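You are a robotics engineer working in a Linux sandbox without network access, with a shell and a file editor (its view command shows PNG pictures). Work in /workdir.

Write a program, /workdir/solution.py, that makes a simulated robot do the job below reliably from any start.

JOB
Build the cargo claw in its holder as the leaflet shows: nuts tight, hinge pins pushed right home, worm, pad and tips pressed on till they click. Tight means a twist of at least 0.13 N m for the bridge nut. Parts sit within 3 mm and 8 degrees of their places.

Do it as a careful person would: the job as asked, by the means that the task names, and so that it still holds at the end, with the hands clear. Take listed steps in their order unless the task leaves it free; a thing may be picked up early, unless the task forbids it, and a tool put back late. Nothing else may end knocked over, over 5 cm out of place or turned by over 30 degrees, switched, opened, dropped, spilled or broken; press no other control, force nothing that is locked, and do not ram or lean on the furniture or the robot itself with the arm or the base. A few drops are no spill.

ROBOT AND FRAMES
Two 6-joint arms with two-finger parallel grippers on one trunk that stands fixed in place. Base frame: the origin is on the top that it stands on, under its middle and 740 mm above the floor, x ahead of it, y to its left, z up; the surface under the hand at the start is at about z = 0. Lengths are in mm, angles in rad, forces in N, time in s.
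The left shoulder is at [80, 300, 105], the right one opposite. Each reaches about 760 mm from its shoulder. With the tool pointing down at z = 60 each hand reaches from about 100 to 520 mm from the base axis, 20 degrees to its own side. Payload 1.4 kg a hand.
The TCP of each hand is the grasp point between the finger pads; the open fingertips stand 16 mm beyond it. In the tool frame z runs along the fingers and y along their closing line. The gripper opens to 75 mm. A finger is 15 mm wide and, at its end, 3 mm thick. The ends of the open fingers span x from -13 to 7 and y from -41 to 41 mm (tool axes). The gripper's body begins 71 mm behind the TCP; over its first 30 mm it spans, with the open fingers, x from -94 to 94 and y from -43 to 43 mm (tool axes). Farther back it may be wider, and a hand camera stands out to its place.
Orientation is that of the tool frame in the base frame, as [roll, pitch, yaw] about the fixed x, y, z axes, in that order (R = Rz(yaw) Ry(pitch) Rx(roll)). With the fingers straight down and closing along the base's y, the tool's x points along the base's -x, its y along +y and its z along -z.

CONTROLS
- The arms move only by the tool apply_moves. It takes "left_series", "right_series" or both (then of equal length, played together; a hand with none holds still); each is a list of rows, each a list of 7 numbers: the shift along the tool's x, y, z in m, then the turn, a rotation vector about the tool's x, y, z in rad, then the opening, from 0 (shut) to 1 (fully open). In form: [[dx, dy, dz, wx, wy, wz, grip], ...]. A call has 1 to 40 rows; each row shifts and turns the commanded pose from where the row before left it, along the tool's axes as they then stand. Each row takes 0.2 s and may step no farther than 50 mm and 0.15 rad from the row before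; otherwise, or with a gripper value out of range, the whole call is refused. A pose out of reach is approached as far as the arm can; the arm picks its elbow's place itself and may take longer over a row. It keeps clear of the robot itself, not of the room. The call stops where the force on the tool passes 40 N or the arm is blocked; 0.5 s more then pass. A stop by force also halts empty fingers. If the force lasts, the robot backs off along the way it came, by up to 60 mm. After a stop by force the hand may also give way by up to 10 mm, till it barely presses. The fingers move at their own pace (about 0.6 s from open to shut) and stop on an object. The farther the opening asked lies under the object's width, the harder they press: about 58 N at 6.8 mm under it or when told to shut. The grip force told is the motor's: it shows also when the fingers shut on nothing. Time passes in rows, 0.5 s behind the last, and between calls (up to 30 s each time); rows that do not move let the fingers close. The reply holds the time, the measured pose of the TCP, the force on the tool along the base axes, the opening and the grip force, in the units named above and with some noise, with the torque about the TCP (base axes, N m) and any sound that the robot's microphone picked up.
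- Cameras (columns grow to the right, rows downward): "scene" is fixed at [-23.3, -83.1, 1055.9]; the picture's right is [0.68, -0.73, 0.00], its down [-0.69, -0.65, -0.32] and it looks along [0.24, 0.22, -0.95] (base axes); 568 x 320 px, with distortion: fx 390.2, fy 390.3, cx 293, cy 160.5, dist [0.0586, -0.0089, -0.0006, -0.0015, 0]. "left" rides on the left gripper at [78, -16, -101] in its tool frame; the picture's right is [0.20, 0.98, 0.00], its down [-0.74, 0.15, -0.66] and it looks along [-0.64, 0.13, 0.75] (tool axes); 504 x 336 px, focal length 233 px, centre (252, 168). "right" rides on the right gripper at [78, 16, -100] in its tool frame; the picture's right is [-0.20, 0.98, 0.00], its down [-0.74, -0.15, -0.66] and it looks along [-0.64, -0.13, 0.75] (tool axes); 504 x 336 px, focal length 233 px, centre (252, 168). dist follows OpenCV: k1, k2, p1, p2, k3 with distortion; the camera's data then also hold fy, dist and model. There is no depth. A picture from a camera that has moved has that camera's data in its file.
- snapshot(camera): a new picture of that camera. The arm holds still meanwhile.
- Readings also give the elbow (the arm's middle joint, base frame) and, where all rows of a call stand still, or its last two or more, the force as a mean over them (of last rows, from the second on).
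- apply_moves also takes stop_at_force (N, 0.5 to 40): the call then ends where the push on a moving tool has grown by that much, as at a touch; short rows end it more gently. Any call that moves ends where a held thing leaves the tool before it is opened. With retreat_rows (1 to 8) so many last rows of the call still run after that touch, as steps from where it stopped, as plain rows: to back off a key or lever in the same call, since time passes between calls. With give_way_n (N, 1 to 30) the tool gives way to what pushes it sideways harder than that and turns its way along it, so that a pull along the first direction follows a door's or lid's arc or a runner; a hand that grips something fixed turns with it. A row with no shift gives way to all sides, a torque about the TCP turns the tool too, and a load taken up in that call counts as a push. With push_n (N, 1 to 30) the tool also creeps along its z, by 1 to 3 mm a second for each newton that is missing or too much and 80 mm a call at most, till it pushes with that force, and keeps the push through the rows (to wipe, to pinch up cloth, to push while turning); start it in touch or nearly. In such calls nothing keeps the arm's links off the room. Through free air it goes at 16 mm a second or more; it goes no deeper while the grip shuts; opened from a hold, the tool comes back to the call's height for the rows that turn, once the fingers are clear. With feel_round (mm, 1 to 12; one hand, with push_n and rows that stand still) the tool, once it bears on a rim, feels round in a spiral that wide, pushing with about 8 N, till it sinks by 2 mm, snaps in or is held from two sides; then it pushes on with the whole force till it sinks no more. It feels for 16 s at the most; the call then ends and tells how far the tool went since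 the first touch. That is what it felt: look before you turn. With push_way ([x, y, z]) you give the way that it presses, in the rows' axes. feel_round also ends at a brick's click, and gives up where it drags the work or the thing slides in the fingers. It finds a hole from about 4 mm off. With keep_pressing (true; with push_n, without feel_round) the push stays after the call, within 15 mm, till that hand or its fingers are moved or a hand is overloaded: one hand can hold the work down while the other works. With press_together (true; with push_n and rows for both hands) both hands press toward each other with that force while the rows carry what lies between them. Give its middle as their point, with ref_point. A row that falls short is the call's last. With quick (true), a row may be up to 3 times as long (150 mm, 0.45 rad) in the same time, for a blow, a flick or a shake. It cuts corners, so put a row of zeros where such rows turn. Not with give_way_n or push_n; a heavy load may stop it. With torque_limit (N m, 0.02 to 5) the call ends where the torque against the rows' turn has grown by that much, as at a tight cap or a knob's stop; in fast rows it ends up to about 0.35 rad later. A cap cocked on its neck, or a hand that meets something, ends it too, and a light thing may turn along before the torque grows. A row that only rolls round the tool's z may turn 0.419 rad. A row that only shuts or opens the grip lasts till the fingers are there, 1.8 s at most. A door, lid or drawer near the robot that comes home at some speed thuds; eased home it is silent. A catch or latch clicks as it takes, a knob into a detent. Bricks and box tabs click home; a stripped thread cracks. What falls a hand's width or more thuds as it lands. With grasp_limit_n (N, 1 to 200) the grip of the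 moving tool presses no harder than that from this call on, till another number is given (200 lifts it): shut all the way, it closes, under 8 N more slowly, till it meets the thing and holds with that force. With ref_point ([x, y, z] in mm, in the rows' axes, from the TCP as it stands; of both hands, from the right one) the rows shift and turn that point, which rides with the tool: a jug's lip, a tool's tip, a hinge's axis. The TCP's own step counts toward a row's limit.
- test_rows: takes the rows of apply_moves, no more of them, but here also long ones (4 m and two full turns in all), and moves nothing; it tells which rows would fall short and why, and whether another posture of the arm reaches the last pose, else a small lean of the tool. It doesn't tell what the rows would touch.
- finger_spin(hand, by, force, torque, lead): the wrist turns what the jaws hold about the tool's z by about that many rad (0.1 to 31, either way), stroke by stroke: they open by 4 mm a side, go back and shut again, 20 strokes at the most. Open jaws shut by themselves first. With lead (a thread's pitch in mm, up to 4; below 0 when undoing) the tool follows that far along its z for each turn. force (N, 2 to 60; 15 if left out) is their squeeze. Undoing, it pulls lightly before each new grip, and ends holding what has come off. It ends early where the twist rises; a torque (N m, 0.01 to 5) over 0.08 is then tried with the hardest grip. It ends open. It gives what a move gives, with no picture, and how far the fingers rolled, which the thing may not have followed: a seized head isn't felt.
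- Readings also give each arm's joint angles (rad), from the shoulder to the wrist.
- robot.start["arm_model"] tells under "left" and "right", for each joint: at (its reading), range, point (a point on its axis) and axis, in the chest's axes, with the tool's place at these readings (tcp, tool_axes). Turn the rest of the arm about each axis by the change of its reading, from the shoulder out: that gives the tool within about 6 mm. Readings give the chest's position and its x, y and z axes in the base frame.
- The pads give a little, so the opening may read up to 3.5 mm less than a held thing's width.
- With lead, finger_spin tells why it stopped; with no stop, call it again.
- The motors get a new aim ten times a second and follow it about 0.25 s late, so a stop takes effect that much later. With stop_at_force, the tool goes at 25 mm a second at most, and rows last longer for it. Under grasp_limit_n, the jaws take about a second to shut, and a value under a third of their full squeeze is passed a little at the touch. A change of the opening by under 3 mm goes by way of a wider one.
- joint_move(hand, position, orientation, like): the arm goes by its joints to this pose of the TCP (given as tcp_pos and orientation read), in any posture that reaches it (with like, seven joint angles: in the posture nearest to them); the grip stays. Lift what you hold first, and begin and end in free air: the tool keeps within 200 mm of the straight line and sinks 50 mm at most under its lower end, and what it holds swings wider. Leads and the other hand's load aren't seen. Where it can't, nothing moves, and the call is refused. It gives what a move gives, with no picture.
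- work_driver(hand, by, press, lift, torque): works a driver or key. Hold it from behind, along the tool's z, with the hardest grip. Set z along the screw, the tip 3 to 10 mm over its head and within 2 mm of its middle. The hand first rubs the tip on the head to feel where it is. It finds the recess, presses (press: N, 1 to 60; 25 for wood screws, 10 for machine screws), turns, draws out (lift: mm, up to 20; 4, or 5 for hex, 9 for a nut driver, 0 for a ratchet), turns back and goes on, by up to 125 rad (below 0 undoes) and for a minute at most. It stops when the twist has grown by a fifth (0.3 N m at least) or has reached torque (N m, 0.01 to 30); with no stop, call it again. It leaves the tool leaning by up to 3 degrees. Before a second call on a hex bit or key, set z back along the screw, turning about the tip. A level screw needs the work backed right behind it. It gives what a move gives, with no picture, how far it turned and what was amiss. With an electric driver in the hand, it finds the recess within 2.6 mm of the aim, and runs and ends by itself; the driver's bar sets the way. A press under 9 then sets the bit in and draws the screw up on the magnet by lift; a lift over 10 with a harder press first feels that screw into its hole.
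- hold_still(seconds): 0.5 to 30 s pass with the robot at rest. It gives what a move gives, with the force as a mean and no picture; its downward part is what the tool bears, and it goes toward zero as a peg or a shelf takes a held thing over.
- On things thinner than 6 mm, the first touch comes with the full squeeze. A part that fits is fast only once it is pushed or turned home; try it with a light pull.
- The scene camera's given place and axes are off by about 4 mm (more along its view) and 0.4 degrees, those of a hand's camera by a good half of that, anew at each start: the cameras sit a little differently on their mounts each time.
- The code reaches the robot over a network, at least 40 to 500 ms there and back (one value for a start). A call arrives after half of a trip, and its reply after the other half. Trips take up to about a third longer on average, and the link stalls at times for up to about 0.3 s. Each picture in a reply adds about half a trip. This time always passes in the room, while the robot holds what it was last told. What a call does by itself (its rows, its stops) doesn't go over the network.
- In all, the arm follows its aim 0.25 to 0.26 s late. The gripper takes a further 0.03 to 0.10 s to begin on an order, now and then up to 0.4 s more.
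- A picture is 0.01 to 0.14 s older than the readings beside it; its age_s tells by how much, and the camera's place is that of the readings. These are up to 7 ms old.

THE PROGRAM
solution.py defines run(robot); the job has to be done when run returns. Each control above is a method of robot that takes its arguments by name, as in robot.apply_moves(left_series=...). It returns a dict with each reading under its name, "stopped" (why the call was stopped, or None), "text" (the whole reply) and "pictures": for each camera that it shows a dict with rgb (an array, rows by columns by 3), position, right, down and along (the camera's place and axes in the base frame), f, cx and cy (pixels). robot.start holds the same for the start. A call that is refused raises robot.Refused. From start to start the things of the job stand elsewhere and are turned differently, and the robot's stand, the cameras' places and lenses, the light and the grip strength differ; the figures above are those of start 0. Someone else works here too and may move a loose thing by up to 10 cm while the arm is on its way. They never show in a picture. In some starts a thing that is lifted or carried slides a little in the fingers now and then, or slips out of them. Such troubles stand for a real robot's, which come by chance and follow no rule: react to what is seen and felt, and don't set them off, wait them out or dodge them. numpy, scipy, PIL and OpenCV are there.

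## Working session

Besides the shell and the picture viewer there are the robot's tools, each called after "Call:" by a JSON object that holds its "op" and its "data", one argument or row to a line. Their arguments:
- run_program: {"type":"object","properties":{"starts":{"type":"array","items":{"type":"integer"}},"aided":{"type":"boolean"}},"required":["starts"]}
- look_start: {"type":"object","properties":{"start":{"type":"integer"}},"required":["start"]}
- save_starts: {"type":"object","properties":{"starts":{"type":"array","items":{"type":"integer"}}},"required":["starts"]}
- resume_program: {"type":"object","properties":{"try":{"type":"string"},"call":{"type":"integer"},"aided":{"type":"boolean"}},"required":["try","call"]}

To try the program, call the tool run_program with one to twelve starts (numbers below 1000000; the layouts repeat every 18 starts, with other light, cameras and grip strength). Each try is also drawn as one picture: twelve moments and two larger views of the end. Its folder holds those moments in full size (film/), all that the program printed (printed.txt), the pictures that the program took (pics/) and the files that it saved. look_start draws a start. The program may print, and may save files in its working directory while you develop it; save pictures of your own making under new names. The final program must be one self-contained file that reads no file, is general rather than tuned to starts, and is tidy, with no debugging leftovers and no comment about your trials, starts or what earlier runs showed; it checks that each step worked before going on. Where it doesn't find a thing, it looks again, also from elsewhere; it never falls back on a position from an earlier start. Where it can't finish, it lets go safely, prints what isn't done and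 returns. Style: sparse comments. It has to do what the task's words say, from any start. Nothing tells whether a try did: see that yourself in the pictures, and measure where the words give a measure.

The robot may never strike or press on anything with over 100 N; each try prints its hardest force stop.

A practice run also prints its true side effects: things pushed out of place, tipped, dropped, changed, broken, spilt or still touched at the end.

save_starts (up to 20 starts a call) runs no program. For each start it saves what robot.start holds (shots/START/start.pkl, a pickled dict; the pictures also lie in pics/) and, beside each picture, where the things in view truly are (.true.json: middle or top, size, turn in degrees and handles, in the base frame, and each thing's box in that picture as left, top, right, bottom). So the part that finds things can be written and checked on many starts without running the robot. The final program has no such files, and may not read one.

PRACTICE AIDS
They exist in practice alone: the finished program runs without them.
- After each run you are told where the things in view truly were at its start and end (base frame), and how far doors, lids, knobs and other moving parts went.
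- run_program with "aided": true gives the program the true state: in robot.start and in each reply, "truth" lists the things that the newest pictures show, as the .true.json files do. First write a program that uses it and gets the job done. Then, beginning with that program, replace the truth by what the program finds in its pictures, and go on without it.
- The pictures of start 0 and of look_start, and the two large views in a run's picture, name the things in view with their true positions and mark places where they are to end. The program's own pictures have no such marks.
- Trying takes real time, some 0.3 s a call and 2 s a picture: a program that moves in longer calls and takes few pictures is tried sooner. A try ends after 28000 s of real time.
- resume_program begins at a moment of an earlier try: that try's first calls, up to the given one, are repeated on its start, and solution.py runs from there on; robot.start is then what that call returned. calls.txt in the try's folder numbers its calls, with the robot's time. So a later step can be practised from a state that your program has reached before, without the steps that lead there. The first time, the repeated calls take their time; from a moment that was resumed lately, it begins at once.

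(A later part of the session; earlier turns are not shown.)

```bash
cd /workdir && cat src/a_math.py src/d_arm.py
```

```text
import itertools
import re
from collections import namedtuple
from functools import cached_property

import cv2
import numpy as np
from numpy.linalg import inv, norm
from scipy.sparse.csgraph import dijkstra
from scipy.spatial import ConvexHull
from scipy.spatial.transform import Rotation

cv2.setNumThreads(1)
rad = np.radians
UP = np.array([0.0, 0.0, 1.0])


# ---------------------------------------------------------------- frames

def skew(v):
    return np.array([[0, -v[2], v[1]], [v[2], 0, -v[0]], [-v[1], v[0], 0]], float)


def rot(v):
    t = norm(v)
    if t < 1e-12:
        return np.eye(3)
    K = skew(np.asarray(v) / t)
    return np.eye(3) + np.sin(t) * K + (1 - np.cos(t)) * K @ K


def rotvec(R):
    w = np.array([R[2, 1] - R[1, 2], R[0, 2] - R[2, 0], R[1, 0] - R[0, 1]]) / 2
    s, c = norm(w), (R[0, 0] + R[1, 1] + R[2, 2] - 1) / 2
    if c < -0.95:
        return Rotation.from_matrix(R).as_rotvec()
    return w if s < 1e-9 else w * np.arctan2(s, c) / s


def frame(R, p=(0, 0, 0)):
    T = np.zeros(np.broadcast_shapes(np.shape(R)[:-2], np.shape(p)[:-1]) + (4, 4))
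    T[..., :3, :3], T[..., :3, 3], T[..., 3, 3] = R, p, 1
    return T


def shift(x=0, y=0, z=0):
    return frame(np.eye(3), (x, y, z))


def spin(axis, a):
    """Rotations about a coordinate axis, for one angle or many."""
    R, i, j = np.zeros(np.shape(a) + (3, 3)), (axis + 1) % 3, (axis + 2) % 3
    R[..., axis, axis] = 1
    R[..., i, i] = R[..., j, j] = np.cos(a)
    R[..., j, i], R[..., i, j] = np.sin(a), -np.sin(a)
    return R


def turn_x(deg):
    return frame(spin(0, rad(deg)))


def turn_y(deg):
    return frame(spin(1, rad(deg)))


def turn_z(deg):
    return frame(spin(2, rad(deg)))


def moved(T, d):
    return frame(T[..., :3, :3], T[..., :3, 3] + d)


def apply(T, X):
    X = np.asarray(X, float)
    return X @ np.swapaxes(T[..., :3, :3], -1, -2) + (T[..., :3, 3] if X.ndim == 1 else T[..., None, :3, 3])


def twist(x):
    return frame(rot(x[3:]), x[:3])


def untwist(T):
    return np.concatenate([T[:3, 3], rotvec(T[:3, :3])])


def adjoint(T):
    A = np.zeros((6, 6))
    A[:3, :3] = A[3:, 3:] = T[:3, :3]
    A[:3, 3:] = skew(T[:3, 3]) @ T[:3, :3]
    return A


def spread(mm, deg):
    """Covariance of a pose from its spreads along and about its own axes."""
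    return np.diag(np.r_[np.ones(3) * mm, rad(np.ones(3) * deg)] ** 2)


def yaw_of(T):
    return np.degrees(np.arctan2(T[1, 0], T[0, 0]))


def wrap(deg, period=360):
    return (deg + period / 2) % period - period / 2


def unit(v):
    return np.asarray(v, float) / max(norm(v), 1e-12)


def angle(a, b):
    return np.degrees(np.arccos(np.clip(unit(a) @ unit(b), -1, 1)))
# ---------------------------------------------------------------- the arms

class Setback(Exception):
    """A step went wrong in a way that a fresh look and another try may mend."""


class Belief:
    """Mean and covariance of all the small unknowns: the arms' errors and the poses of things."""

    def __init__(self):
        self.x, self.P = np.zeros(0), np.zeros((0, 0))

    def add(self, mean, sd):
        first = len(self.x)
        self.x = np.r_[self.x, np.ones(6) * mean]
        self.P = np.pad(self.P, (0, 6))
        self.P[first:, first:] = np.diag((np.ones(6) * sd) ** 2)
        return slice(first, first + 6)

    def reset(self, block, cov):
        self.x[block] = self.P[block] = self.P[:, block] = 0
        self.P[block, block] = cov

    def fade(self, block, keep, sd):
        self.x[block] *= keep
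        self.P[block] *= keep
        self.P[:, block] *= keep
        self.P[block, block] += np.diag(sd ** 2) * (1 - keep ** 2)

    def loosen(self, block, cov):
        self.P[block, block] += cov

    def tie(self, block, H):
        """Adds H @ x to a block."""
        F = np.eye(len(self.x))
        F[block] += H
        self.x, self.P = F @ self.x, F @ self.P @ F.T

    def learn(self, h, change, sd):
        """Takes in one reading, which puts h @ x higher by change."""
        gain = self.P @ h / (h @ self.P @ h + sd ** 2)
        self.x += gain * change
        self.P -= np.outer(gain, h @ self.P)

    def absorb(self, H, before, change, after):
        """Takes in that H @ x has moved by change and its covariance has shrunk from before to after."""
        K = np.linalg.solve(before, H @ self.P).T
        self.x += K @ change
        self.P -= K @ (before - after) @ K.T
        self.P = (self.P + self.P.T) / 2


class Linkage:
    """An arm's kinematics. Its angles are heading, shoulder, elbow, wrist pitch, wrist tilt and roll."""

    def __init__(self, model, chest):
        real = [i for i, (low, high) in enumerate(model["range"]) if high > low]
        at, span, P, A = (np.array(model[k], float)[real] for k in ("at", "range", "point", "axis"))
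        P += chest
        tool = frame(Rotation.from_matrix(np.array(model["tool_axes"]).T).as_matrix(), np.add(model["tcp"], chest))
        wrist = P[5] + unit(A[5]) * ((P[4] - P[5]) @ unit(A[5]))
        ahead = np.cross(A[1], UP)
        self.base = P[0] * [1, 1, 0]
        plane = (np.array([P[1], P[2], P[3], wrist]) - self.base) @ np.array([ahead, UP]).T
        self.shoulder, self.lengths = plane[0], norm(np.diff(plane, axis=0), axis=1)
        self.wrist = apply(inv(tool), wrist)
        now = self.solve(tool)
        signs = np.sign((self.chain(now)[2] * A).sum(1))
        self.limits = np.sort(now[:, None] + signs[:, None] * (span - at[:, None]))
        self.limits[2, 0] = 0.12

    def points(self, q):
        """Shoulder, elbow, wrist pitch joint and wrist, for one set of angles or many."""
        pitch = np.cumsum(q[..., 1:4], axis=-1)
        steps = np.stack([np.sin(pitch), np.cos(pitch)], -1) * self.lengths[:, None]
        r, z = np.moveaxis(self.shoulder + np.cumsum(np.insert(steps, 0, 0, axis=-2), axis=-2), -1, 0)
        return self.base + np.stack([r * np.cos(q[..., :1]), r * np.sin(q[..., :1]), z], -1)

    def pose(self, q):
        R = spin(2, q[..., 0]) @ spin(1, q[..., 1:4].sum(-1)) @ spin(0, q[..., 4]) @ spin(2, q[..., 5])
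        return frame(R, self.points(q)[..., 3, :] - R @ self.wrist)

    def chain(self, q):
        """The tool's pose, and a point and the axis of each joint."""
        T, P, M = self.pose(q), self.points(q), spin(2, q[0]) @ spin(1, q[1:4].sum())
        return T, np.vstack([self.base, P, P[3]]), np.array([UP, M[:, 1], M[:, 1], M[:, 1], M[:, 0], T[:3, 2]])

    def solve(self, T):
        """Angles for one or many tool poses; nan where the arm is too short."""
        R = T[..., :3, :3]
        W = T[..., :3, 3] + R @ self.wrist - self.base
        heading = np.arctan2(W[..., 1], W[..., 0])
        c, s = np.cos(heading)[..., None], np.sin(heading)[..., None]
        ahead, side = c * R[..., 0, :] + s * R[..., 1, :], c * R[..., 1, :] - s * R[..., 0, :]
        pitch = np.arctan2(ahead[..., 2], R[..., 2, 2]) % (2 * np.pi)
        r = np.hypot(W[..., 0], W[..., 1]) - self.shoulder[0] - self.lengths[2] * np.sin(pitch)
        z = W[..., 2] - self.shoulder[1] - self.lengths[2] * np.cos(pitch)
        a, b = self.lengths[:2]
        bend = (r * r + z * z - a * a - b * b) / (2 * a * b)
        elbow = np.arccos(np.where(abs(bend) < 1, bend, np.nan))
        shoulder = np.arctan2(r, z) - np.arctan2(b * np.sin(elbow), a + b * np.cos(elbow))
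        return np.stack([heading, shoulder, elbow, pitch - shoulder - elbow, -np.arcsin(np.clip(side[..., 2], -1, 1)),
                         np.arctan2(side[..., 0], side[..., 1])], -1)

    def room(self, q):
        """How far the angles keep from the joints' ends."""
        return np.nan_to_num(np.minimum(q - self.limits[:, 0], self.limits[:, 1] - q).min(-1), nan=-1)

    @staticmethod
    def load(q):
        """Rough torques of the arm's own weight, in N m."""
        upper, fore, hand = np.moveaxis(np.sin(np.cumsum(q[..., 1:4], axis=-1)), -1, 0)
        wrist = hand * (1.0 + 0.5 * np.cos(q[..., 4]))
        tilt = 0.5 * np.sin(q[..., 4]) * np.cos(q[..., 1:4].sum(-1))
        return np.stack([0 * tilt, 8.6 * upper + 5.2 * fore + wrist, 5.2 * fore + wrist, wrist, tilt, 0 * tilt], -1)


def camera_pose(data):
    axes = np.array([data["right"], data["down"], data["along"]]).T
    return frame(Rotation.from_matrix(axes).as_matrix(), data["position"])


class Arm:
    """One arm: where it truly is, and how to move it in spite of its soft, sticky joints."""

    DRIFT = np.array([1.5, 1.5, 2, 3, 3, 3]) / 1000
    FLEX = np.array([1, 1.35, 2, 6, 14, 10]) / 1000
    HOME = shift(338, 0, 115) @ turn_y(180)
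    STIFFNESS = np.array([80, 80, 80, 10, 10, 10])
    WIDEST = 75.0

    def __init__(self, robot, name, belief):
        self.robot, self.name, self.belief = robot, name, belief
        self.link = Linkage(robot.start["arm_model"][name], np.array(robot.start["chest position"], float))
        self.offset = belief.add(np.array([0, 0, 10, 14, 0, 0]) / 1000, np.array([25, 12, 15, 30, 32, 30]) / 1000)
        self.play = belief.add(np.array([-3, -1, -0.5, -1.5, -2, -3]) / 1000, np.array([1, 0.7, 0.7, 1.5, 1.5, 2]) / 1000)
        self.sag = belief.add(np.array([0, 0.3, 0, 6, 14, 0]) / 1000, np.array([0, 0.7, 0.9, 2, 4, 0]) / 1000)
        self.drift, self.flex, self.strain = belief.add(0, self.DRIFT), belief.add(0, self.FLEX / 2), np.zeros(6)
        self.stand = belief.add(0, np.array([1, 1, 1.5, 0.004, 0.005, 0.001]))
        self.mount = belief.add(0, np.array([1.8, 1.8, 3, 0.005, 0.005, 0.005]))
        self.way, self.q, self.held = np.zeros(6), self.link.solve(moved(self.HOME, self.link.base)), None
        # The readings are zeroed at the home pose: there the joints' errors leave the TCP in place.
        T, G = self.place()
        G[:, self.stand] = G[:, self.drift] = 0
        belief.tie(self.stand, np.vstack([skew(T[:3, 3]) @ G[3:] - G[:3], 0 * G[3:]]))
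        self.q = None
        self.lag = np.array([[5, 21, 16, 15, 13, 15], [3.5, 19, 15, 14, 12, 15]]) / 1000
        self.read(robot.start)
        self.aim, self.opening, self.clicks = self.q.copy(), self.width, 0
        self.lens = inv(self.link.pose(self.q)) @ camera_pose(robot.start["pictures"][name])

    def read(self, reply):
        get = lambda key: np.array(reply[f"{self.name}_{key}"], float)
        self.note(frame(Rotation.from_euler("xyz", get("orientation")).as_matrix(), get("tcp_pos")))
        self.width, self.force, self.moment = float(get("grip_width")), get("contact_force"), get("moment")
        self.squeeze, self.text = float(get("finger_force")), reply["text"]
        strain = self.jacobian(self.tool()[:3, 3]).T @ np.r_[self.force / 1000, self.moment] * np.clip(norm(self.force) / 1.5 - 1.3, 0, 1)
        self.belief.fade(self.flex, np.exp(-norm(strain - self.strain)), self.FLEX / 2)
        self.strain = strain

    def note(self, T):
        q = self.link.solve(T)
        if self.q is not None:
            self.way = np.clip(self.way + (q - self.q) * (abs(q - self.q) > 0.001) / 0.003, -1, 1)
            self.belief.fade(self.drift, np.exp(-norm(q - self.q) / 0.5), self.DRIFT)
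        self.q = q

    def bend(self, q):
        """How far the links stand from the readings q when the tool touches nothing."""
        x = self.belief.x
        return x[self.offset] + x[self.drift] + x[self.play] * self.way + x[self.sag] * self.link.load(q)

    def true_angles(self):
        return self.q + self.bend(self.q) + (self.FLEX + self.belief.x[self.flex]) * self.strain

    def footing(self):
        return shift(*self.link.base) @ twist(self.belief.x[self.stand]) @ shift(*-self.link.base)

    def tool(self, q=None):
        return self.footing() @ self.link.pose(self.true_angles() if q is None else q + self.bend(q))

    def joints_for(self, T):
        """The readings at which the tool truly has the pose, or the poses, T."""
        q = self.link.solve(inv(self.footing()) @ T)
        return q - self.bend(q)

    def lens_pose(self):
        return self.lens @ twist(self.belief.x[self.mount])

    def place(self):
        """The tool's pose, and its world twist per change of the belief."""
        T, P, A = self.link.chain(self.true_angles())
        J, G = np.vstack([np.cross(P, A).T, A.T]), np.zeros((6, len(self.belief.x)))
        G[:, self.offset] = G[:, self.drift] = J
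        G[:, self.play], G[:, self.sag] = J * self.way, J * self.link.load(self.q)
        G[:, self.flex] = J * self.strain
        G[:, self.stand] = adjoint(shift(*self.link.base))
        return self.footing() @ T, G

    def camera(self):
        T, G = self.place()
        C = T @ self.lens_pose()
        G[:, self.mount] = adjoint(C)
        return C, G

    def jacobian(self, point):
        """Shift of a point that rides with the tool, and turn of the tool, per turn of each joint."""
        _, P, A = self.link.chain(self.true_angles())
        return np.vstack([np.cross(A, apply(inv(self.footing()), point) - P).T, A.T])

    def hear(self, reply):
        self.clicks += bool(re.search("heard:.*(snap|click)", reply.get("text", "")))
        if notes(reply.get("text", "")): log("    NOTE", self.name, notes(reply["text"]))  #dev
        return reply

    def snapshot(self):
        data = self.hear(self.robot.snapshot(camera=self.name))["pictures"][self.name]
        self.note(camera_pose(data) @ inv(self.lens))
        return Picture(data)

    def play_rows(self, rows, **options):
        reply = self.hear(self.robot.apply_moves(**{self.name + "_series": rows}, **options))
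        self.read(reply)
        return not reply["stopped"] and "out of reach" not in reply["text"]

    def sync(self):
        """Makes the commanded pose known again, by setting it to where the arm stands."""
        self.aim, T = self.within_limits(self.q), self.link.pose(self.within_limits(self.q))
        try:
            self.read(self.hear(self.robot.joint_move(hand=self.name, position=T[:3, 3].tolist(),
                                                      orientation=Rotation.from_matrix(T[:3, :3]).as_euler("xyz").tolist())))
        except self.robot.Refused as why:
            log("    SYNC refused", why)  #dev
            pass

    def rows(self, aims, opening):
        poses = self.link.pose(np.array([self.aim, *aims]))
        steps = [untwist(inv(a) @ b) for a, b in zip(poses, poses[1:])]
        return [[*(s[:3] / 1000).tolist(), *s[3:].tolist(), float(np.clip(opening / self.WIDEST, 0, 1))] for s in steps]

    def spaced(self, aims):
        """The aims, with more between them where a row would be too long."""
        out = []
        for a, b in zip([self.aim, *aims], aims):
            step = untwist(inv(self.link.pose(a)) @ self.link.pose(b))
            n = int(max(norm(step[:3]) / 44, norm(step[3:]) / 0.135)) + 1
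            out += [a + (b - a) * k / n for k in range(1, n + 1)]
        return out

    def send(self, aims, opening=None):
        """Plays commanded angles as rows. Tells whether all of them ran."""
        self.opening = self.opening if opening is None else opening
        aims = self.spaced(aims)
        for first in range(0, len(aims), 40):
            part = aims[first:first + 40]
            if not self.play_rows(self.rows(part, self.opening)):
                self.sync()
                return False
            self.aim = part[-1]
        return True

    def admits(self, q):
        """Whether the robot's own guard lets the arm come down to these angles."""
        above = np.r_[q[0], -0.2, 1.1, 1.6, q[4:]]
        rows = self.rows([*np.linspace(self.aim, above, 7)[1:], *np.linspace(above, q, 7)[1:]], self.opening)
        short = re.search(r"fall short: row ([\d, ]+)", self.robot.test_rows(**{self.name + "_series": rows})["text"])
        return not short or str(len(rows)) not in re.findall(r"\d+", short[1])

    def lead(self, change):
        """How far the aim must run ahead for the joints to move by change."""
        return np.where(change > 0, self.lag[1], self.lag[0]) * np.tanh(change / 0.002)

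    def within_limits(self, q):
        return np.clip(q, self.link.limits[:, 0] + 0.004, self.link.limits[:, 1] - 0.004)

    def resample(self, path, speed):
        """Angles along a path from here, one a row, at about speed mm/s and easing out."""
        dense = [self.q]
        for q in path:
            n = int(abs(q - dense[-1]).max() / 0.04) + 1
            dense += list(dense[-1] + (q - dense[-1]) * np.arange(1, n + 1)[:, None] / n)
        poses = self.link.pose(np.array(dense))
        steps = [untwist(inv(a) @ b) for a, b in zip(poses, poses[1:])]
        time = np.cumsum([0] + [max(norm(s[:3]) / speed, norm(s[3:]) / min(0.62, speed / 150)) + 1e-6 for s in steps])
        n = int(time[-1] / 0.2 + 0.8) + 1
        pace = np.minimum(np.minimum(np.arange(1, n + 1), np.arange(n, 0, -1)) / 1.7, 1)
        at = np.cumsum(pace) / pace.sum() * time[-1]
        return np.array([np.interp(at, time, joint) for joint in np.transpose(dense)]).T

    def follow(self, path, speed=190, opening=None, rest=1):
        """Moves through a list of angles, as they will be read."""
        path, start = self.resample(path, speed), self.q
        change = np.diff(np.vstack([start, path]), axis=0)
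        aims = list(self.within_limits(path + self.lead(change)))
        if not self.send(aims + aims[-1:] * rest, opening):
            return False
        if norm(self.force) > 2.5:
            return True
        if rest and abs(self.aim - self.q).max() > 0.055:
            log("    DESYNC", (self.aim - self.q) * 1000, self.force)  #dev
            self.sync()
            return True
        went = (abs(change[-1]) > 0.004) & (abs(path[-1] - start) > 0.03) & (abs(change[-1]) < 0.03) & (rest > 0)
        for j in np.flatnonzero(went):
            k = int(change[-1, j] > 0)
            self.lag[k, j] += 0.15 * np.clip(abs(self.aim[j] - self.q[j]) - self.lag[k, j], -0.008, 0.008)
        return True

    def line(self, goal, start=None):
        """Angles along a straight line to a true tool pose."""
        start = self.tool() if start is None else start
        step = untwist(inv(start) @ goal)
        n = int(norm(step[:3]) / 15 + norm(step[3:]) / 0.1) + 1
        return self.joints_for(np.array([start @ twist(step * k / n) for k in range(1, n + 1)]))

    def wait(self, rows=1, opening=None):
        return self.send([self.aim] * rows, opening)

    def shut(self, newtons=200):
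        self.opening = 0
        self.play_rows(self.rows([self.aim] * 2, 0), grasp_limit_n=newtons)

    def strain_for(self, q, force, point):
        """How far the aim must lie past the angles q for a point that rides with the tool to press with a force."""
        T, P, A = self.link.chain(q)
        return np.cross(A, apply(T, point) - P) @ force / 1000 * (1 / self.STIFFNESS + self.FLEX)

    def push(self, force, point, rows=3):
        """Presses with a force at a point that rides with the tool and bears on something."""
        q = self.joints_for(self.tool())
        change = self.strain_for(q, force, point)
        aim = self.within_limits(q + change + self.lead(change / 10))
        return self.send([self.aim + (aim - self.aim) * k / rows for k in range(1, rows + 1)] + [aim])

    def sweep(self, poses, force, point):
        """Goes through true tool poses, one a row, while pressing with a force."""
        Q = self.joints_for(poses)
        aims = Q + self.lead(np.diff(np.vstack([self.q, Q]), axis=0)) + [self.strain_for(q, force, point) for q in Q]
        return self.send([*self.within_limits(aims), self.within_limits(aims[-1])])

    def relax(self):
        """Takes the load off the tool."""
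        q = self.joints_for(self.tool())
        aim = self.within_limits(q + 0.5 * self.lead(q - self.q))
        return self.send([(self.aim + aim) / 2, aim])

    def feel(self, way, mm, newtons):
        """Lets the robot feel round for a hole."""
        self.play_rows(self.rows([self.aim] * 5, self.opening), push_n=newtons, feel_round=mm,
                       push_way=(self.link.pose(self.q)[:3, :3].T @ way).tolist())
        self.sync()

    def nudge(self, goal, point, tight):
        """One correction toward a tool pose, by the joints that will do it most exactly.

        tight holds the errors that count as one unit: a 3 x 3 weighting for the point (in tool axes)
        and an angle for the turn. Returns the error in such units before the correction."""
        T = self.tool()
        at = apply(T, point)
        weight = np.zeros((6, 6))
        weight[:3, :3], weight[3:, 3:] = tight[0], np.eye(3) / rad(tight[1])
        error = weight @ np.r_[apply(goal, point) - at, rotvec(goal[:3, :3] @ T[:3, :3].T)]
        if norm(error) < 1:
            return norm(error)
        J, best = weight @ self.jacobian(at), (np.inf, None)
        scatter = (J * J).sum(0) * (np.array([1.3, 4.5, 4.5, 2.4, 2, 6]) / 1000) ** 2
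        for chosen in itertools.product((0, 1), repeat=6):
            part = J * chosen
            change = np.linalg.solve(part.T @ part + np.eye(6), part.T @ error)
            cost = norm(error - J @ change) ** 2 + 0.6 * scatter @ chosen
            if any(chosen) and cost < best[0] and self.link.room(self.q + change) > 0.005:
                best = cost, change
        change, start = best[1], self.q
        if change is None or not self.send([self.within_limits(start + change + self.lead(4 * change))] * 2):
            raise Setback("the arm cannot get there")
        if norm(self.force) < 2.5:
            short = np.clip((start + change - self.q) * np.sign(change), -0.006, 0.006) * (abs(change) > 0.0007)
            self.lag[(change > 0) * 1, range(6)] += 0.3 * short
        log("      nudge %.1f" % norm(error), (change * 1000).round(1), ((self.q - start) * 1000).round(1))  #dev
        return norm(error)

    def settle(self, goal, point=(0, 0, 0), mm=0.5, slack=2.0, way=UP, deg=1.5, tries=6):
        """Trims the tool to within mm across way, slack along it, and deg. Tells whether it got there."""
        along = np.outer(way, way)
        tight = (np.eye(3) - along) / mm + along / slack, deg
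        return any(self.nudge(goal, point, tight) < 1 for _ in range(tries))
```

```bash
cd /workdir && cat src/b_solid.py src/c_fit.py
```

```text
# ---------------------------------------------------------------- shapes made of convex solids

# Mean and spread of each tint in log brightness, red over blue and green over both, with the table as reference.
TINTS = {
    "table": ((4.92, -0.24, 0.024), (0.17, 0.035, 0.015)), "dark": ((4.05, -0.12, 0), (0.33, 0.08, 0.04)),
    "light": ((5.15, -0.04, 0.01), (0.25, 0.06, 0.02)), "blue": ((4.5, -0.95, -0.02), (0.4, 0.28, 0.07)),
    "purple": ((4.25, -0.43, -0.33), (0.3, 0.12, 0.13)), "red": ((4.4, 0.8, -0.35), (0.25, 0.25, 0.08)),
    "orange": ((4.55, 1.2, 0.12), (0.4, 0.35, 0.1)), "brass": ((4.65, 0.55, 0.07), (0.35, 0.13, 0.05)),
    "wood": ((4.75, 0.3, 0.06), (0.2, 0.08, 0.025)), "other": ((4.6, 0.3, 0.3), (0.6, 0.9, 0.5)),
}
# Typical colour of each material, whether its brightness can be relied on, and the tints that it may show.
MATERIALS = {
    "table": ((118, 138, 153), 1, "table"), "plate": ((165, 163, 163), 0, "light"), "grey": ((72, 73, 76), 1, "dark"),
    "black": ((42, 42, 43), 1, "dark"), "hole": ((22, 22, 24), 1, "dark blue brass"), "jaw": ((48, 48, 48), 1, "dark"),
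    "steel": ((170, 172, 175), 0, "light table"), "post": ((95, 98, 103), 0, "dark light"),
    "brass": ((130, 100, 50), 0, "brass wood"), "red": ((140, 38, 32), 1, "red"),
    "orange": ((170, 82, 14), 1, "orange"), "blue": ((45, 85, 160), 1, "blue"),
    "purple": ((75, 35, 115), 1, "purple"), "cream": ((160, 155, 140), 0, "light"),
    "white": ((160, 159, 153), 0, "light"), "wood": ((140, 112, 75), 0, "wood brass"),
    "bright": ((215, 215, 215), 1, "light"), "mirror": ((130, 145, 158), 0, "table light dark"),
}
MATERIAL = {name: k for k, name in enumerate(MATERIALS)}
CHANNELS = np.array([[1 / 3, 1 / 3, 1 / 3], [0.6, 0, -0.6], [-0.35, 0.7, -0.35]], np.float32)
COLOUR = np.array([colour for colour, _, _ in MATERIALS.values()]) @ CHANNELS.T
STEADY = np.array([steady for _, steady, _ in MATERIALS.values()], bool)


def tint_set(names):
    return np.array([tint in names.split() for tint in TINTS])


SHOWS = np.array([tint_set(names) for _, _, names in MATERIALS.values()])


def loft(*layers):
    """Vertices of a convex solid from (outline, height) layers."""
    return np.vstack([np.c_[outline, np.full(len(outline), z)] for outline, z in layers])


def circle(r, x=0, y=0, n=24):
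    a = np.arange(n) * 2 * np.pi / n
    return np.c_[x + 1.003 * r * np.cos(a), y + 1.003 * r * np.sin(a)]


def rect(x0, x1, y0, y1, r=0):
    if not r:
        return np.array([[x0, y0], [x1, y0], [x1, y1], [x0, y1]], float)
    corners = ((x1 - r, y1 - r), (x0 + r, y1 - r), (x0 + r, y0 + r), (x1 - r, y0 + r))
    return np.array([[x + r * np.cos(a), y + r * np.sin(a)] for k, (x, y) in enumerate(corners)
                     for a in rad(90 * k + np.linspace(0, 90, 5))])


def box(x0, x1, y0, y1, z0, z1, r=0):
    return loft((rect(x0, x1, y0, y1, r), z0), (rect(x0, x1, y0, y1, r), z1))


def rod(r, z0, z1, x=0, y=0):
    return loft((circle(r, x, y), z0), (circle(r, x, y), z1))


def slab(outline, y0, y1):
    """An outline in the x-z plane, drawn out along y."""
    return loft((np.array(outline, float), y0), (np.array(outline, float), y1))[:, [0, 2, 1]]


def placed(T, solids):
    return [(apply(T, V), material) for V, material in solids]


class Shape:
    """A union of convex solids, with the edges that a camera can see of it."""

    def __init__(self, solids):
        self.solids = solids
        self.V = np.vstack([V for V, _ in solids])
        self.material = np.array([MATERIAL[m] for _, m in solids])
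        planes, ends, normals, owner, first = [], [], [], [], 0
        for k, (V, _) in enumerate(solids):
            hull = ConvexHull(V)
            eq = hull.equations
            planes.append(eq[np.unique(eq.round(4) + 0.0, axis=0, return_index=True)[1]])
            for a, b in zip(*np.nonzero(hull.neighbors > np.arange(len(eq))[:, None])):
                pair = eq[[a, hull.neighbors[a, b]], :3]
                if pair[0] @ pair[1] < 0.99999:
                    ends.append(np.delete(hull.simplices[a], b) + first)
                    normals.append(pair)
                    owner.append(k)
            first += len(V)
        self.ends, self.normals, self.owner = np.array(ends), np.array(normals), np.array(owner)
        self.sharp = (self.normals[:, 0] * self.normals[:, 1]).sum(1) < 0.88
        self.count = np.array([len(p) for p in planes])
        self.first = np.cumsum(self.count) - self.count
        self.planes = np.vstack(planes)
        self.low = np.array([V.min(0) for V, _ in solids])
        self.high = np.array([V.max(0) for V, _ in solids])
        self.middle = (self.low + self.high) / 2
        self.radius = norm(self.high - self.low, axis=1) / 2

    def _faces_of(self, body):
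        n = self.count[body]
        starts = np.cumsum(n) - n
        return np.arange(n.sum()) + np.repeat(self.first[body] - starts, n), n, starts

    def cast(self, T, rays):
        """Depth, solid and normal of the first hits of camera rays; T places the shape in the camera."""
        eye, D = -T[:3, :3].T @ T[:3, 3], rays @ T[:3, :3]
        C = self.middle - eye
        reach = np.sqrt(np.maximum((C * C).sum(1) - self.radius ** 2, 0))
        reach[reach == 0] = -np.inf
        ray, body = np.nonzero((D / norm(D, axis=1)[:, None]) @ C.T > reach)
        depth, solid, normal = np.full(len(D), np.inf), np.zeros(len(D), int), np.zeros((len(D), 3))
        if not len(ray):
            return depth, solid, normal
        face, n, starts = self._faces_of(body)
        slope = np.einsum("ij,ij->i", self.planes[face, :3], np.repeat(D[ray], n, axis=0)) + 1e-12
        t = -(self.planes[:, :3] @ eye + self.planes[:, 3])[face] / slope
        enter = np.where(slope < 0, t, -np.inf)
        near = np.maximum.reduceat(enter, starts)
        far = np.minimum.reduceat(np.where(slope > 0, t, np.inf), starts)
        entry = np.maximum.reduceat(np.where(enter == np.repeat(near, n), face, 0), starts)
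        hit = np.flatnonzero((near < far) & (near > 5))
        hit = hit[np.argsort(-near[hit])]
        depth[ray[hit]], solid[ray[hit]] = near[hit], body[hit]
        normal[ray[hit]] = self.planes[entry[hit], :3] @ T[:3, :3].T
        return depth, solid, normal

    def distance(self, X, limit=20.0):
        """Least signed distance of points from the shape (never overestimated), up to limit."""
        X = X[((X > self.low.min(0) - limit) & (X < self.high.max(0) + limit)).all(1)]
        outside = np.maximum(np.maximum(self.low - X[:, None], X[:, None] - self.high), 0)
        outside = np.sqrt((outside * outside).sum(2))
        point, body = np.nonzero(outside < limit)
        if not len(point):
            return limit
        face, n, starts = self._faces_of(body)
        d = np.einsum("ij,ij->i", self.planes[face, :3], np.repeat(X[point], n, axis=0)) + self.planes[face, 3]
        d = np.maximum.reduceat(d, starts)
        return min(limit, np.where(d > 0, np.maximum(d, outside[point, body]), d).min())

    def edge_points(self, T, focal, step):
        """Edge numbers and fractions of points about step pixels apart on edges that face the camera."""
        eye = -T[:3, :3].T @ T[:3, 3]
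        A, B = self.V[self.ends[:, 0]], self.V[self.ends[:, 1]]
        front = np.einsum("ekj,ej->ek", self.normals, eye - A) > 0
        edge = np.flatnonzero((front[:, 0] != front[:, 1]) | (front[:, 0] & self.sharp))
        view = (A[edge] + B[edge]) / 2 - eye
        length = focal * norm(np.cross(B[edge] - A[edge], view), axis=1) / (view * view).sum(1)
        n = np.floor(np.minimum(length / step, 200) + edge * 0.618 % 1).astype(int)
        k = np.arange(n.sum()) - np.repeat(np.cumsum(n) - n, n)
        return np.repeat(edge, n), (k + 0.5) / np.repeat(n, n)


def lathe(*layers, x=0, y=0):
    """A convex body of revolution from (radius, height) pairs."""
    return loft(*[(circle(r, x, y), z) for r, z in layers])


def square(half):
    return rect(-half, half, -half, half)


def surface(solids, step):
    """Points about step apart on the surfaces of solids."""
    points = [V for V, _ in solids]
    for V, _ in solids:
        for a, b, c in V[ConvexHull(V).simplices]:
            n = int(1.5 * max(norm(a - b), norm(b - c), norm(c - a)) / step) + 1
            i, j = np.triu_indices(n + 1)
            points.append(a + np.outer(i / n, b - a) + np.outer(1 - j / n, c - a))
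    X = np.vstack(points)
    return X[np.unique(np.round(X / step), axis=0, return_index=True)[1]]
# ---------------------------------------------------------------- fitting shapes to pictures

class Picture:
    """One picture of a hand camera, with its colour gradients."""

    def __init__(self, data):
        self.rgb = np.asarray(data["rgb"], np.uint8)
        self.f = float(data["f"])
        self.centre = np.array([data["cx"], data["cy"]], float) - 0.5
        self.size = np.array(self.rgb.shape[1::-1])
        self.smooth = cv2.GaussianBlur(self.rgb.astype(np.float32) @ CHANNELS.T, (0, 0), 0.6)
        gain = (110 / (cv2.blur(self.smooth[..., 0], (9, 9)) + 30))[..., None] ** 0.6 / 32
        self.gx = cv2.Scharr(self.smooth, -1, 1, 0) * gain
        self.gy = cv2.Scharr(self.smooth, -1, 0, 1) * gain
        self.floor = max(1.2, 1.6 * float(np.median(norm(self.gx[::3, ::3], axis=2))))

    def project(self, X):
        return self.f * X[..., :2] / np.maximum(X[..., 2:], 1e-3) + self.centre

    def rays(self, uv):
        return np.concatenate([(uv - self.centre) / self.f, np.ones(np.shape(uv)[:-1] + (1,))], -1)

    def inside(self, uv, margin=3):
        return ((uv > margin) & (uv < self.size - 1 - margin)).all(-1)

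    @cached_property
    def direction_maps(self):
        """Evidence of an edge across each of eight directions."""
        xx, xy, yy = (np.einsum("ijk,ijk->ij", *pair) for pair in itertools.combinations_with_replacement((self.gx, self.gy), 2))
        turns = np.arange(8, dtype=np.float32) * np.float32(np.pi / 4)
        across = [np.sqrt(abs(xx + yy + (xx - yy) * np.cos(a) + 2 * xy * np.sin(a)) / 2) for a in turns]
        excess = [np.maximum(across[k] - across[k - 4] - 0.5 * self.floor, 0) for k in range(8)]
        return [cv2.GaussianBlur(s / (s + 5), (0, 0), 1.0) for s in excess]

    @cached_property
    def tints(self):
        """The tint number of each pixel. The table is the bluest of the large light areas."""
        rgb = cv2.GaussianBlur(self.rgb.astype(np.float32), (0, 0), 0.7)
        sample = rgb[::4, ::4][rgb[::4, ::4, 1] > min(75, rgb[::4, ::4, 1].mean())] + 1
        warmth = np.log(sample[:, 0] / sample[:, 2])
        mode = np.percentile(warmth, 8, method="nearest")
        for _ in range(3):
            near = abs(warmth - mode) < 0.05
            mode = warmth[near].mean()
        rgb *= np.float32(MATERIALS["table"][0] / np.median(sample[near], axis=0))
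        r, g, b = cv2.split(np.log(rgb + 12))
        traits = (r + g + b) / 3, r - b, g - (r + b) / 2
        return np.argmin([np.log(1 + sum(((t - m) / s) ** 2 for t, m, s in zip(traits, mean, sd)) / 5)
                          + float(np.log(sd).sum()) / 4 for mean, sd in TINTS.values()], axis=0)

    def window(self, X, most=900):
        """An even grid of pixels over some points and their surroundings."""
        uv = self.project(X)
        rim = 4 + 0.1 * np.ptp(uv, axis=0).max()
        low, high = (np.clip(end, 0, self.size).astype(int) for end in (uv.min(0) - rim, uv.max(0) + rim + 1))
        step = int(np.sqrt(np.prod(high - low) / most)) + 1
        return np.moveaxis(np.mgrid[low[0]:high[0]:step, low[1]:high[1]:step], 0, -1)


def grown(mask, by):
    """A mask widened by so many pixels, or narrowed if by is below zero."""
    change = cv2.dilate if by > 0 else cv2.erode
    return change(mask.astype(np.uint8), np.ones((2 * abs(by) + 1,) * 2, np.uint8)) > 0


def first_hits(items, rays):
    """Depth, item number, solid, material and normal of what camera rays meet among (shape, pose) items."""
    n = len(rays)
    depth, item, solid = np.full(n, np.inf), np.full(n, -1), np.zeros(n, int)
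    material, normal = np.zeros(n, int), np.zeros((n, 3))
    for k, (shape, T) in enumerate(items):
        d, s, nrm = shape.cast(T, rays)
        m = d < depth
        depth[m], item[m], solid[m], material[m], normal[m] = d[m], k, s[m], shape.material[s[m]], nrm[m]
    return depth, item, solid, material, normal


class Outline:
    """The visible edge points of a shape at a pose, and the edges that the picture has near them."""

    def __init__(self, pic, shape, T, others=(), step=2.5):
        self.pic = pic
        edge, t = shape.edge_points(T, pic.f, step)
        A, B = shape.V[shape.ends[edge, 0]], shape.V[shape.ends[edge, 1]]
        X = A + (B - A) * t[:, None]
        P = apply(T, X)
        uv = pic.project(P)
        d = pic.project(apply(T, X + (B - A) * 0.01)) - uv
        n = np.c_[-d[:, 1], d[:, 0]] / (norm(d, axis=1)[:, None] + 1e-12)
        keep = np.flatnonzero(pic.inside(uv) & (P[:, 2] > 20))
        edge, t, X, P, uv, n = (a[keep] for a in (edge, t, X, P, uv, n))
        hits = first_hits([(shape, T), *others], pic.rays(np.vstack([uv - 0.5 * n, uv + 0.5 * n])))
        depth, item, solid, material, normal = (a.reshape(2, len(uv), *a.shape[1:]) for a in hits)
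        z = P[:, 2]
        own = (item == 0) & (solid == shape.owner[edge]) & (depth < z * 1.04)
        hidden = ((depth < z * 0.985) & ~own).any(0)
        depth = np.minimum(depth, 1e4)
        crease = (normal[0] * normal[1]).sum(1) < 0.85
        differs = material[0] != material[1]
        seen = own.any(0) & ~hidden & (differs | crease | (abs(depth[0] - depth[1]) > 0.05 * z))
        self.edge, self.t, self.X, self.uv, self.n = (a[seen] for a in (edge, t, X, uv, n))
        material = material[:, seen]
        self.rim = (item[0] != item[1])[seen]
        self.weight = np.where(differs[seen], 1.0, 0.6)
        self.change = COLOUR[material[1]] - COLOUR[material[0]]
        sure = np.where(STEADY[material].all(0), 25, 75)
        self.change[abs(self.change[:, 0]) < sure, 0] = 0
        self.change[norm(self.change, axis=1) < 18] = 0

    def __len__(self):
        return len(self.X)

    def best_shifts(self, reach, count=1):
        """Whole-pixel shifts that lay the outline best on the picture's edges, with their scores."""
        maps, total = self.pic.direction_maps, np.zeros((2 * reach + 1,) * 2, np.float32)
        maps = [cv2.copyMakeBorder(m, *[reach] * 4, cv2.BORDER_CONSTANT, value=0.1) for m in maps]
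        way = np.round(np.arctan2(self.n[:, 1], self.n[:, 0]) * 8 / np.pi).astype(int) % 8
        for (u, v), k, w in zip(np.round(self.uv).astype(int), way, self.weight):
            total += np.float32(w) * maps[k][v:v + 2 * reach + 1, u:u + 2 * reach + 1]
        peaks = np.argwhere(total >= cv2.dilate(total, np.ones((7, 7), np.uint8)))
        peaks = peaks[np.argsort(-total[peaks[:, 0], peaks[:, 1]])[:count]]
        return [(np.array([u, v]) - reach, total[v, u] / self.weight.sum()) for v, u in peaks]

    def search(self, reach):
        """Finds the edge candidates along each normal."""
        pic, s = self.pic, np.arange(-reach, reach + 0.1, 0.5)
        at = (self.uv[:, None] + self.n[:, None] * s[None, :, None]).astype(np.float32)
        gx, gy = (cv2.remap(g, at, None, cv2.INTER_CUBIC, borderMode=cv2.BORDER_CONSTANT) for g in (pic.gx, pic.gy))
        nx, ny = self.n[:, :1, None], self.n[:, 1:, None]
        g = gx * nx + gy * ny
        size, stray = norm(g, axis=2), norm(gy * nx - gx * ny, axis=2)
        e = self.change / (norm(self.change, axis=1)[:, None] + 1e-9)
        g[self.change[:, 0] == 0, :, 0] *= 0.25
        agree = np.einsum("ijk,ik->ij", g, e) / (norm(g, axis=2) + 1e-9)
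        gate = np.where(self.change.any(1)[:, None], np.clip((agree + 0.3) / 0.7, 0.03, 1), 1)
        left, mid, right = size[:, :-2], size[:, 1:-1], size[:, 2:]
        strength = np.maximum(mid - 0.8 * stray[:, 1:-1] - 0.7 * pic.floor, 0)
        strength = strength / (strength + 4) * gate[:, 1:-1] * ((mid >= left) & (mid > right))
        offset = s[1:-1] + 0.25 * (left - right) / np.minimum(left - 2 * mid + right, -1e-6)
        top = np.argsort(-strength, axis=1)[:, :4]
        self.strength = np.take_along_axis(strength, top, 1)
        self.offset = np.clip(np.take_along_axis(offset, top, 1), -reach, reach)

    def match(self, T, sigma):
        """Residuals, their weights and their derivatives by a twist of the shape."""
        P = apply(T, self.X)
        gap = self.offset - ((self.pic.project(P) - self.uv) * self.n).sum(1)[:, None]
        like = self.strength * np.exp(-0.5 * (gap / sigma) ** 2)
        share = like / (like.sum(1)[:, None] + 0.12)
        w = share.sum(1)
        residual = (share * gap).sum(1) / (w + 1e-9)
        g = np.c_[self.n, -(self.n * P[:, :2]).sum(1) / P[:, 2]] * (self.pic.f / P[:, 2:]) @ T[:3, :3]
        return residual, w * self.weight, np.c_[g, np.cross(self.X, g)]


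class Fit:
    """A shape's pose in the camera, refined from a prior (T0, cov) by the picture's edges."""

    def __init__(self, pic, shape, T0, cov, others=(), start=None, rounds=(3.0, 1.5), step=2.5, noise=0.8):
        prior = inv(cov)
        self.T = T0 if start is None else start
        self.score, self.count, self.info, self.surprise = 0.0, 0, np.zeros((6, 6)), 0.0
        for wide in rounds:
            line = self.line = Outline(pic, shape, self.T, others, step)
            if len(line) < 6:
                self.score = 0.0
                return
            line.search(2 * wide + 1)
            for sigma in np.geomspace(wide, max(0.7, wide / 2.5), 6):
                r, w, J = line.match(self.T, sigma)
                self.info = J.T @ (J * w[:, None]) / noise ** 2
                pull = J.T @ (w * r) / noise ** 2 - prior @ untwist(inv(T0) @ self.T)
                self.T = self.T @ twist(np.linalg.solve(self.info + prior, pull))
            self.residual, self.w, _ = line.match(self.T, 0.7)
            self.score, self.count = self.w.sum() / line.weight.sum(), len(line)
        off = untwist(inv(T0) @ self.T)
        self.surprise = float(np.sqrt(off @ prior @ off))
        self.cov = inv(self.info + prior)


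def search_fit(pic, shape, T0, cov, others=(), reach=20, tries=2, step=2.5):
    """Like Fit, but first slides the outline over the picture by up to reach pixels."""
    line = Outline(pic, shape, T0, others, 1.6 * step)
    if len(line) < 6:
        return Fit(pic, shape, T0, cov, others, step=step)
    line.search(2)
    J = line.match(T0, 1)[2]
    gain = np.linalg.solve(J.T @ J + inv(cov), J.T @ line.n)
    fits, shifts = [], line.best_shifts(int(reach), tries)
    for d, score in shifts:
        if score > 0.8 * shifts[0][1]:
            fits.append(Fit(pic, shape, T0, cov, others, T0 @ twist(gain @ d), (4.0, 2.5, 1.3), step))
    return max(fits, key=lambda f: f.score - 0.01 * f.surprise)
```

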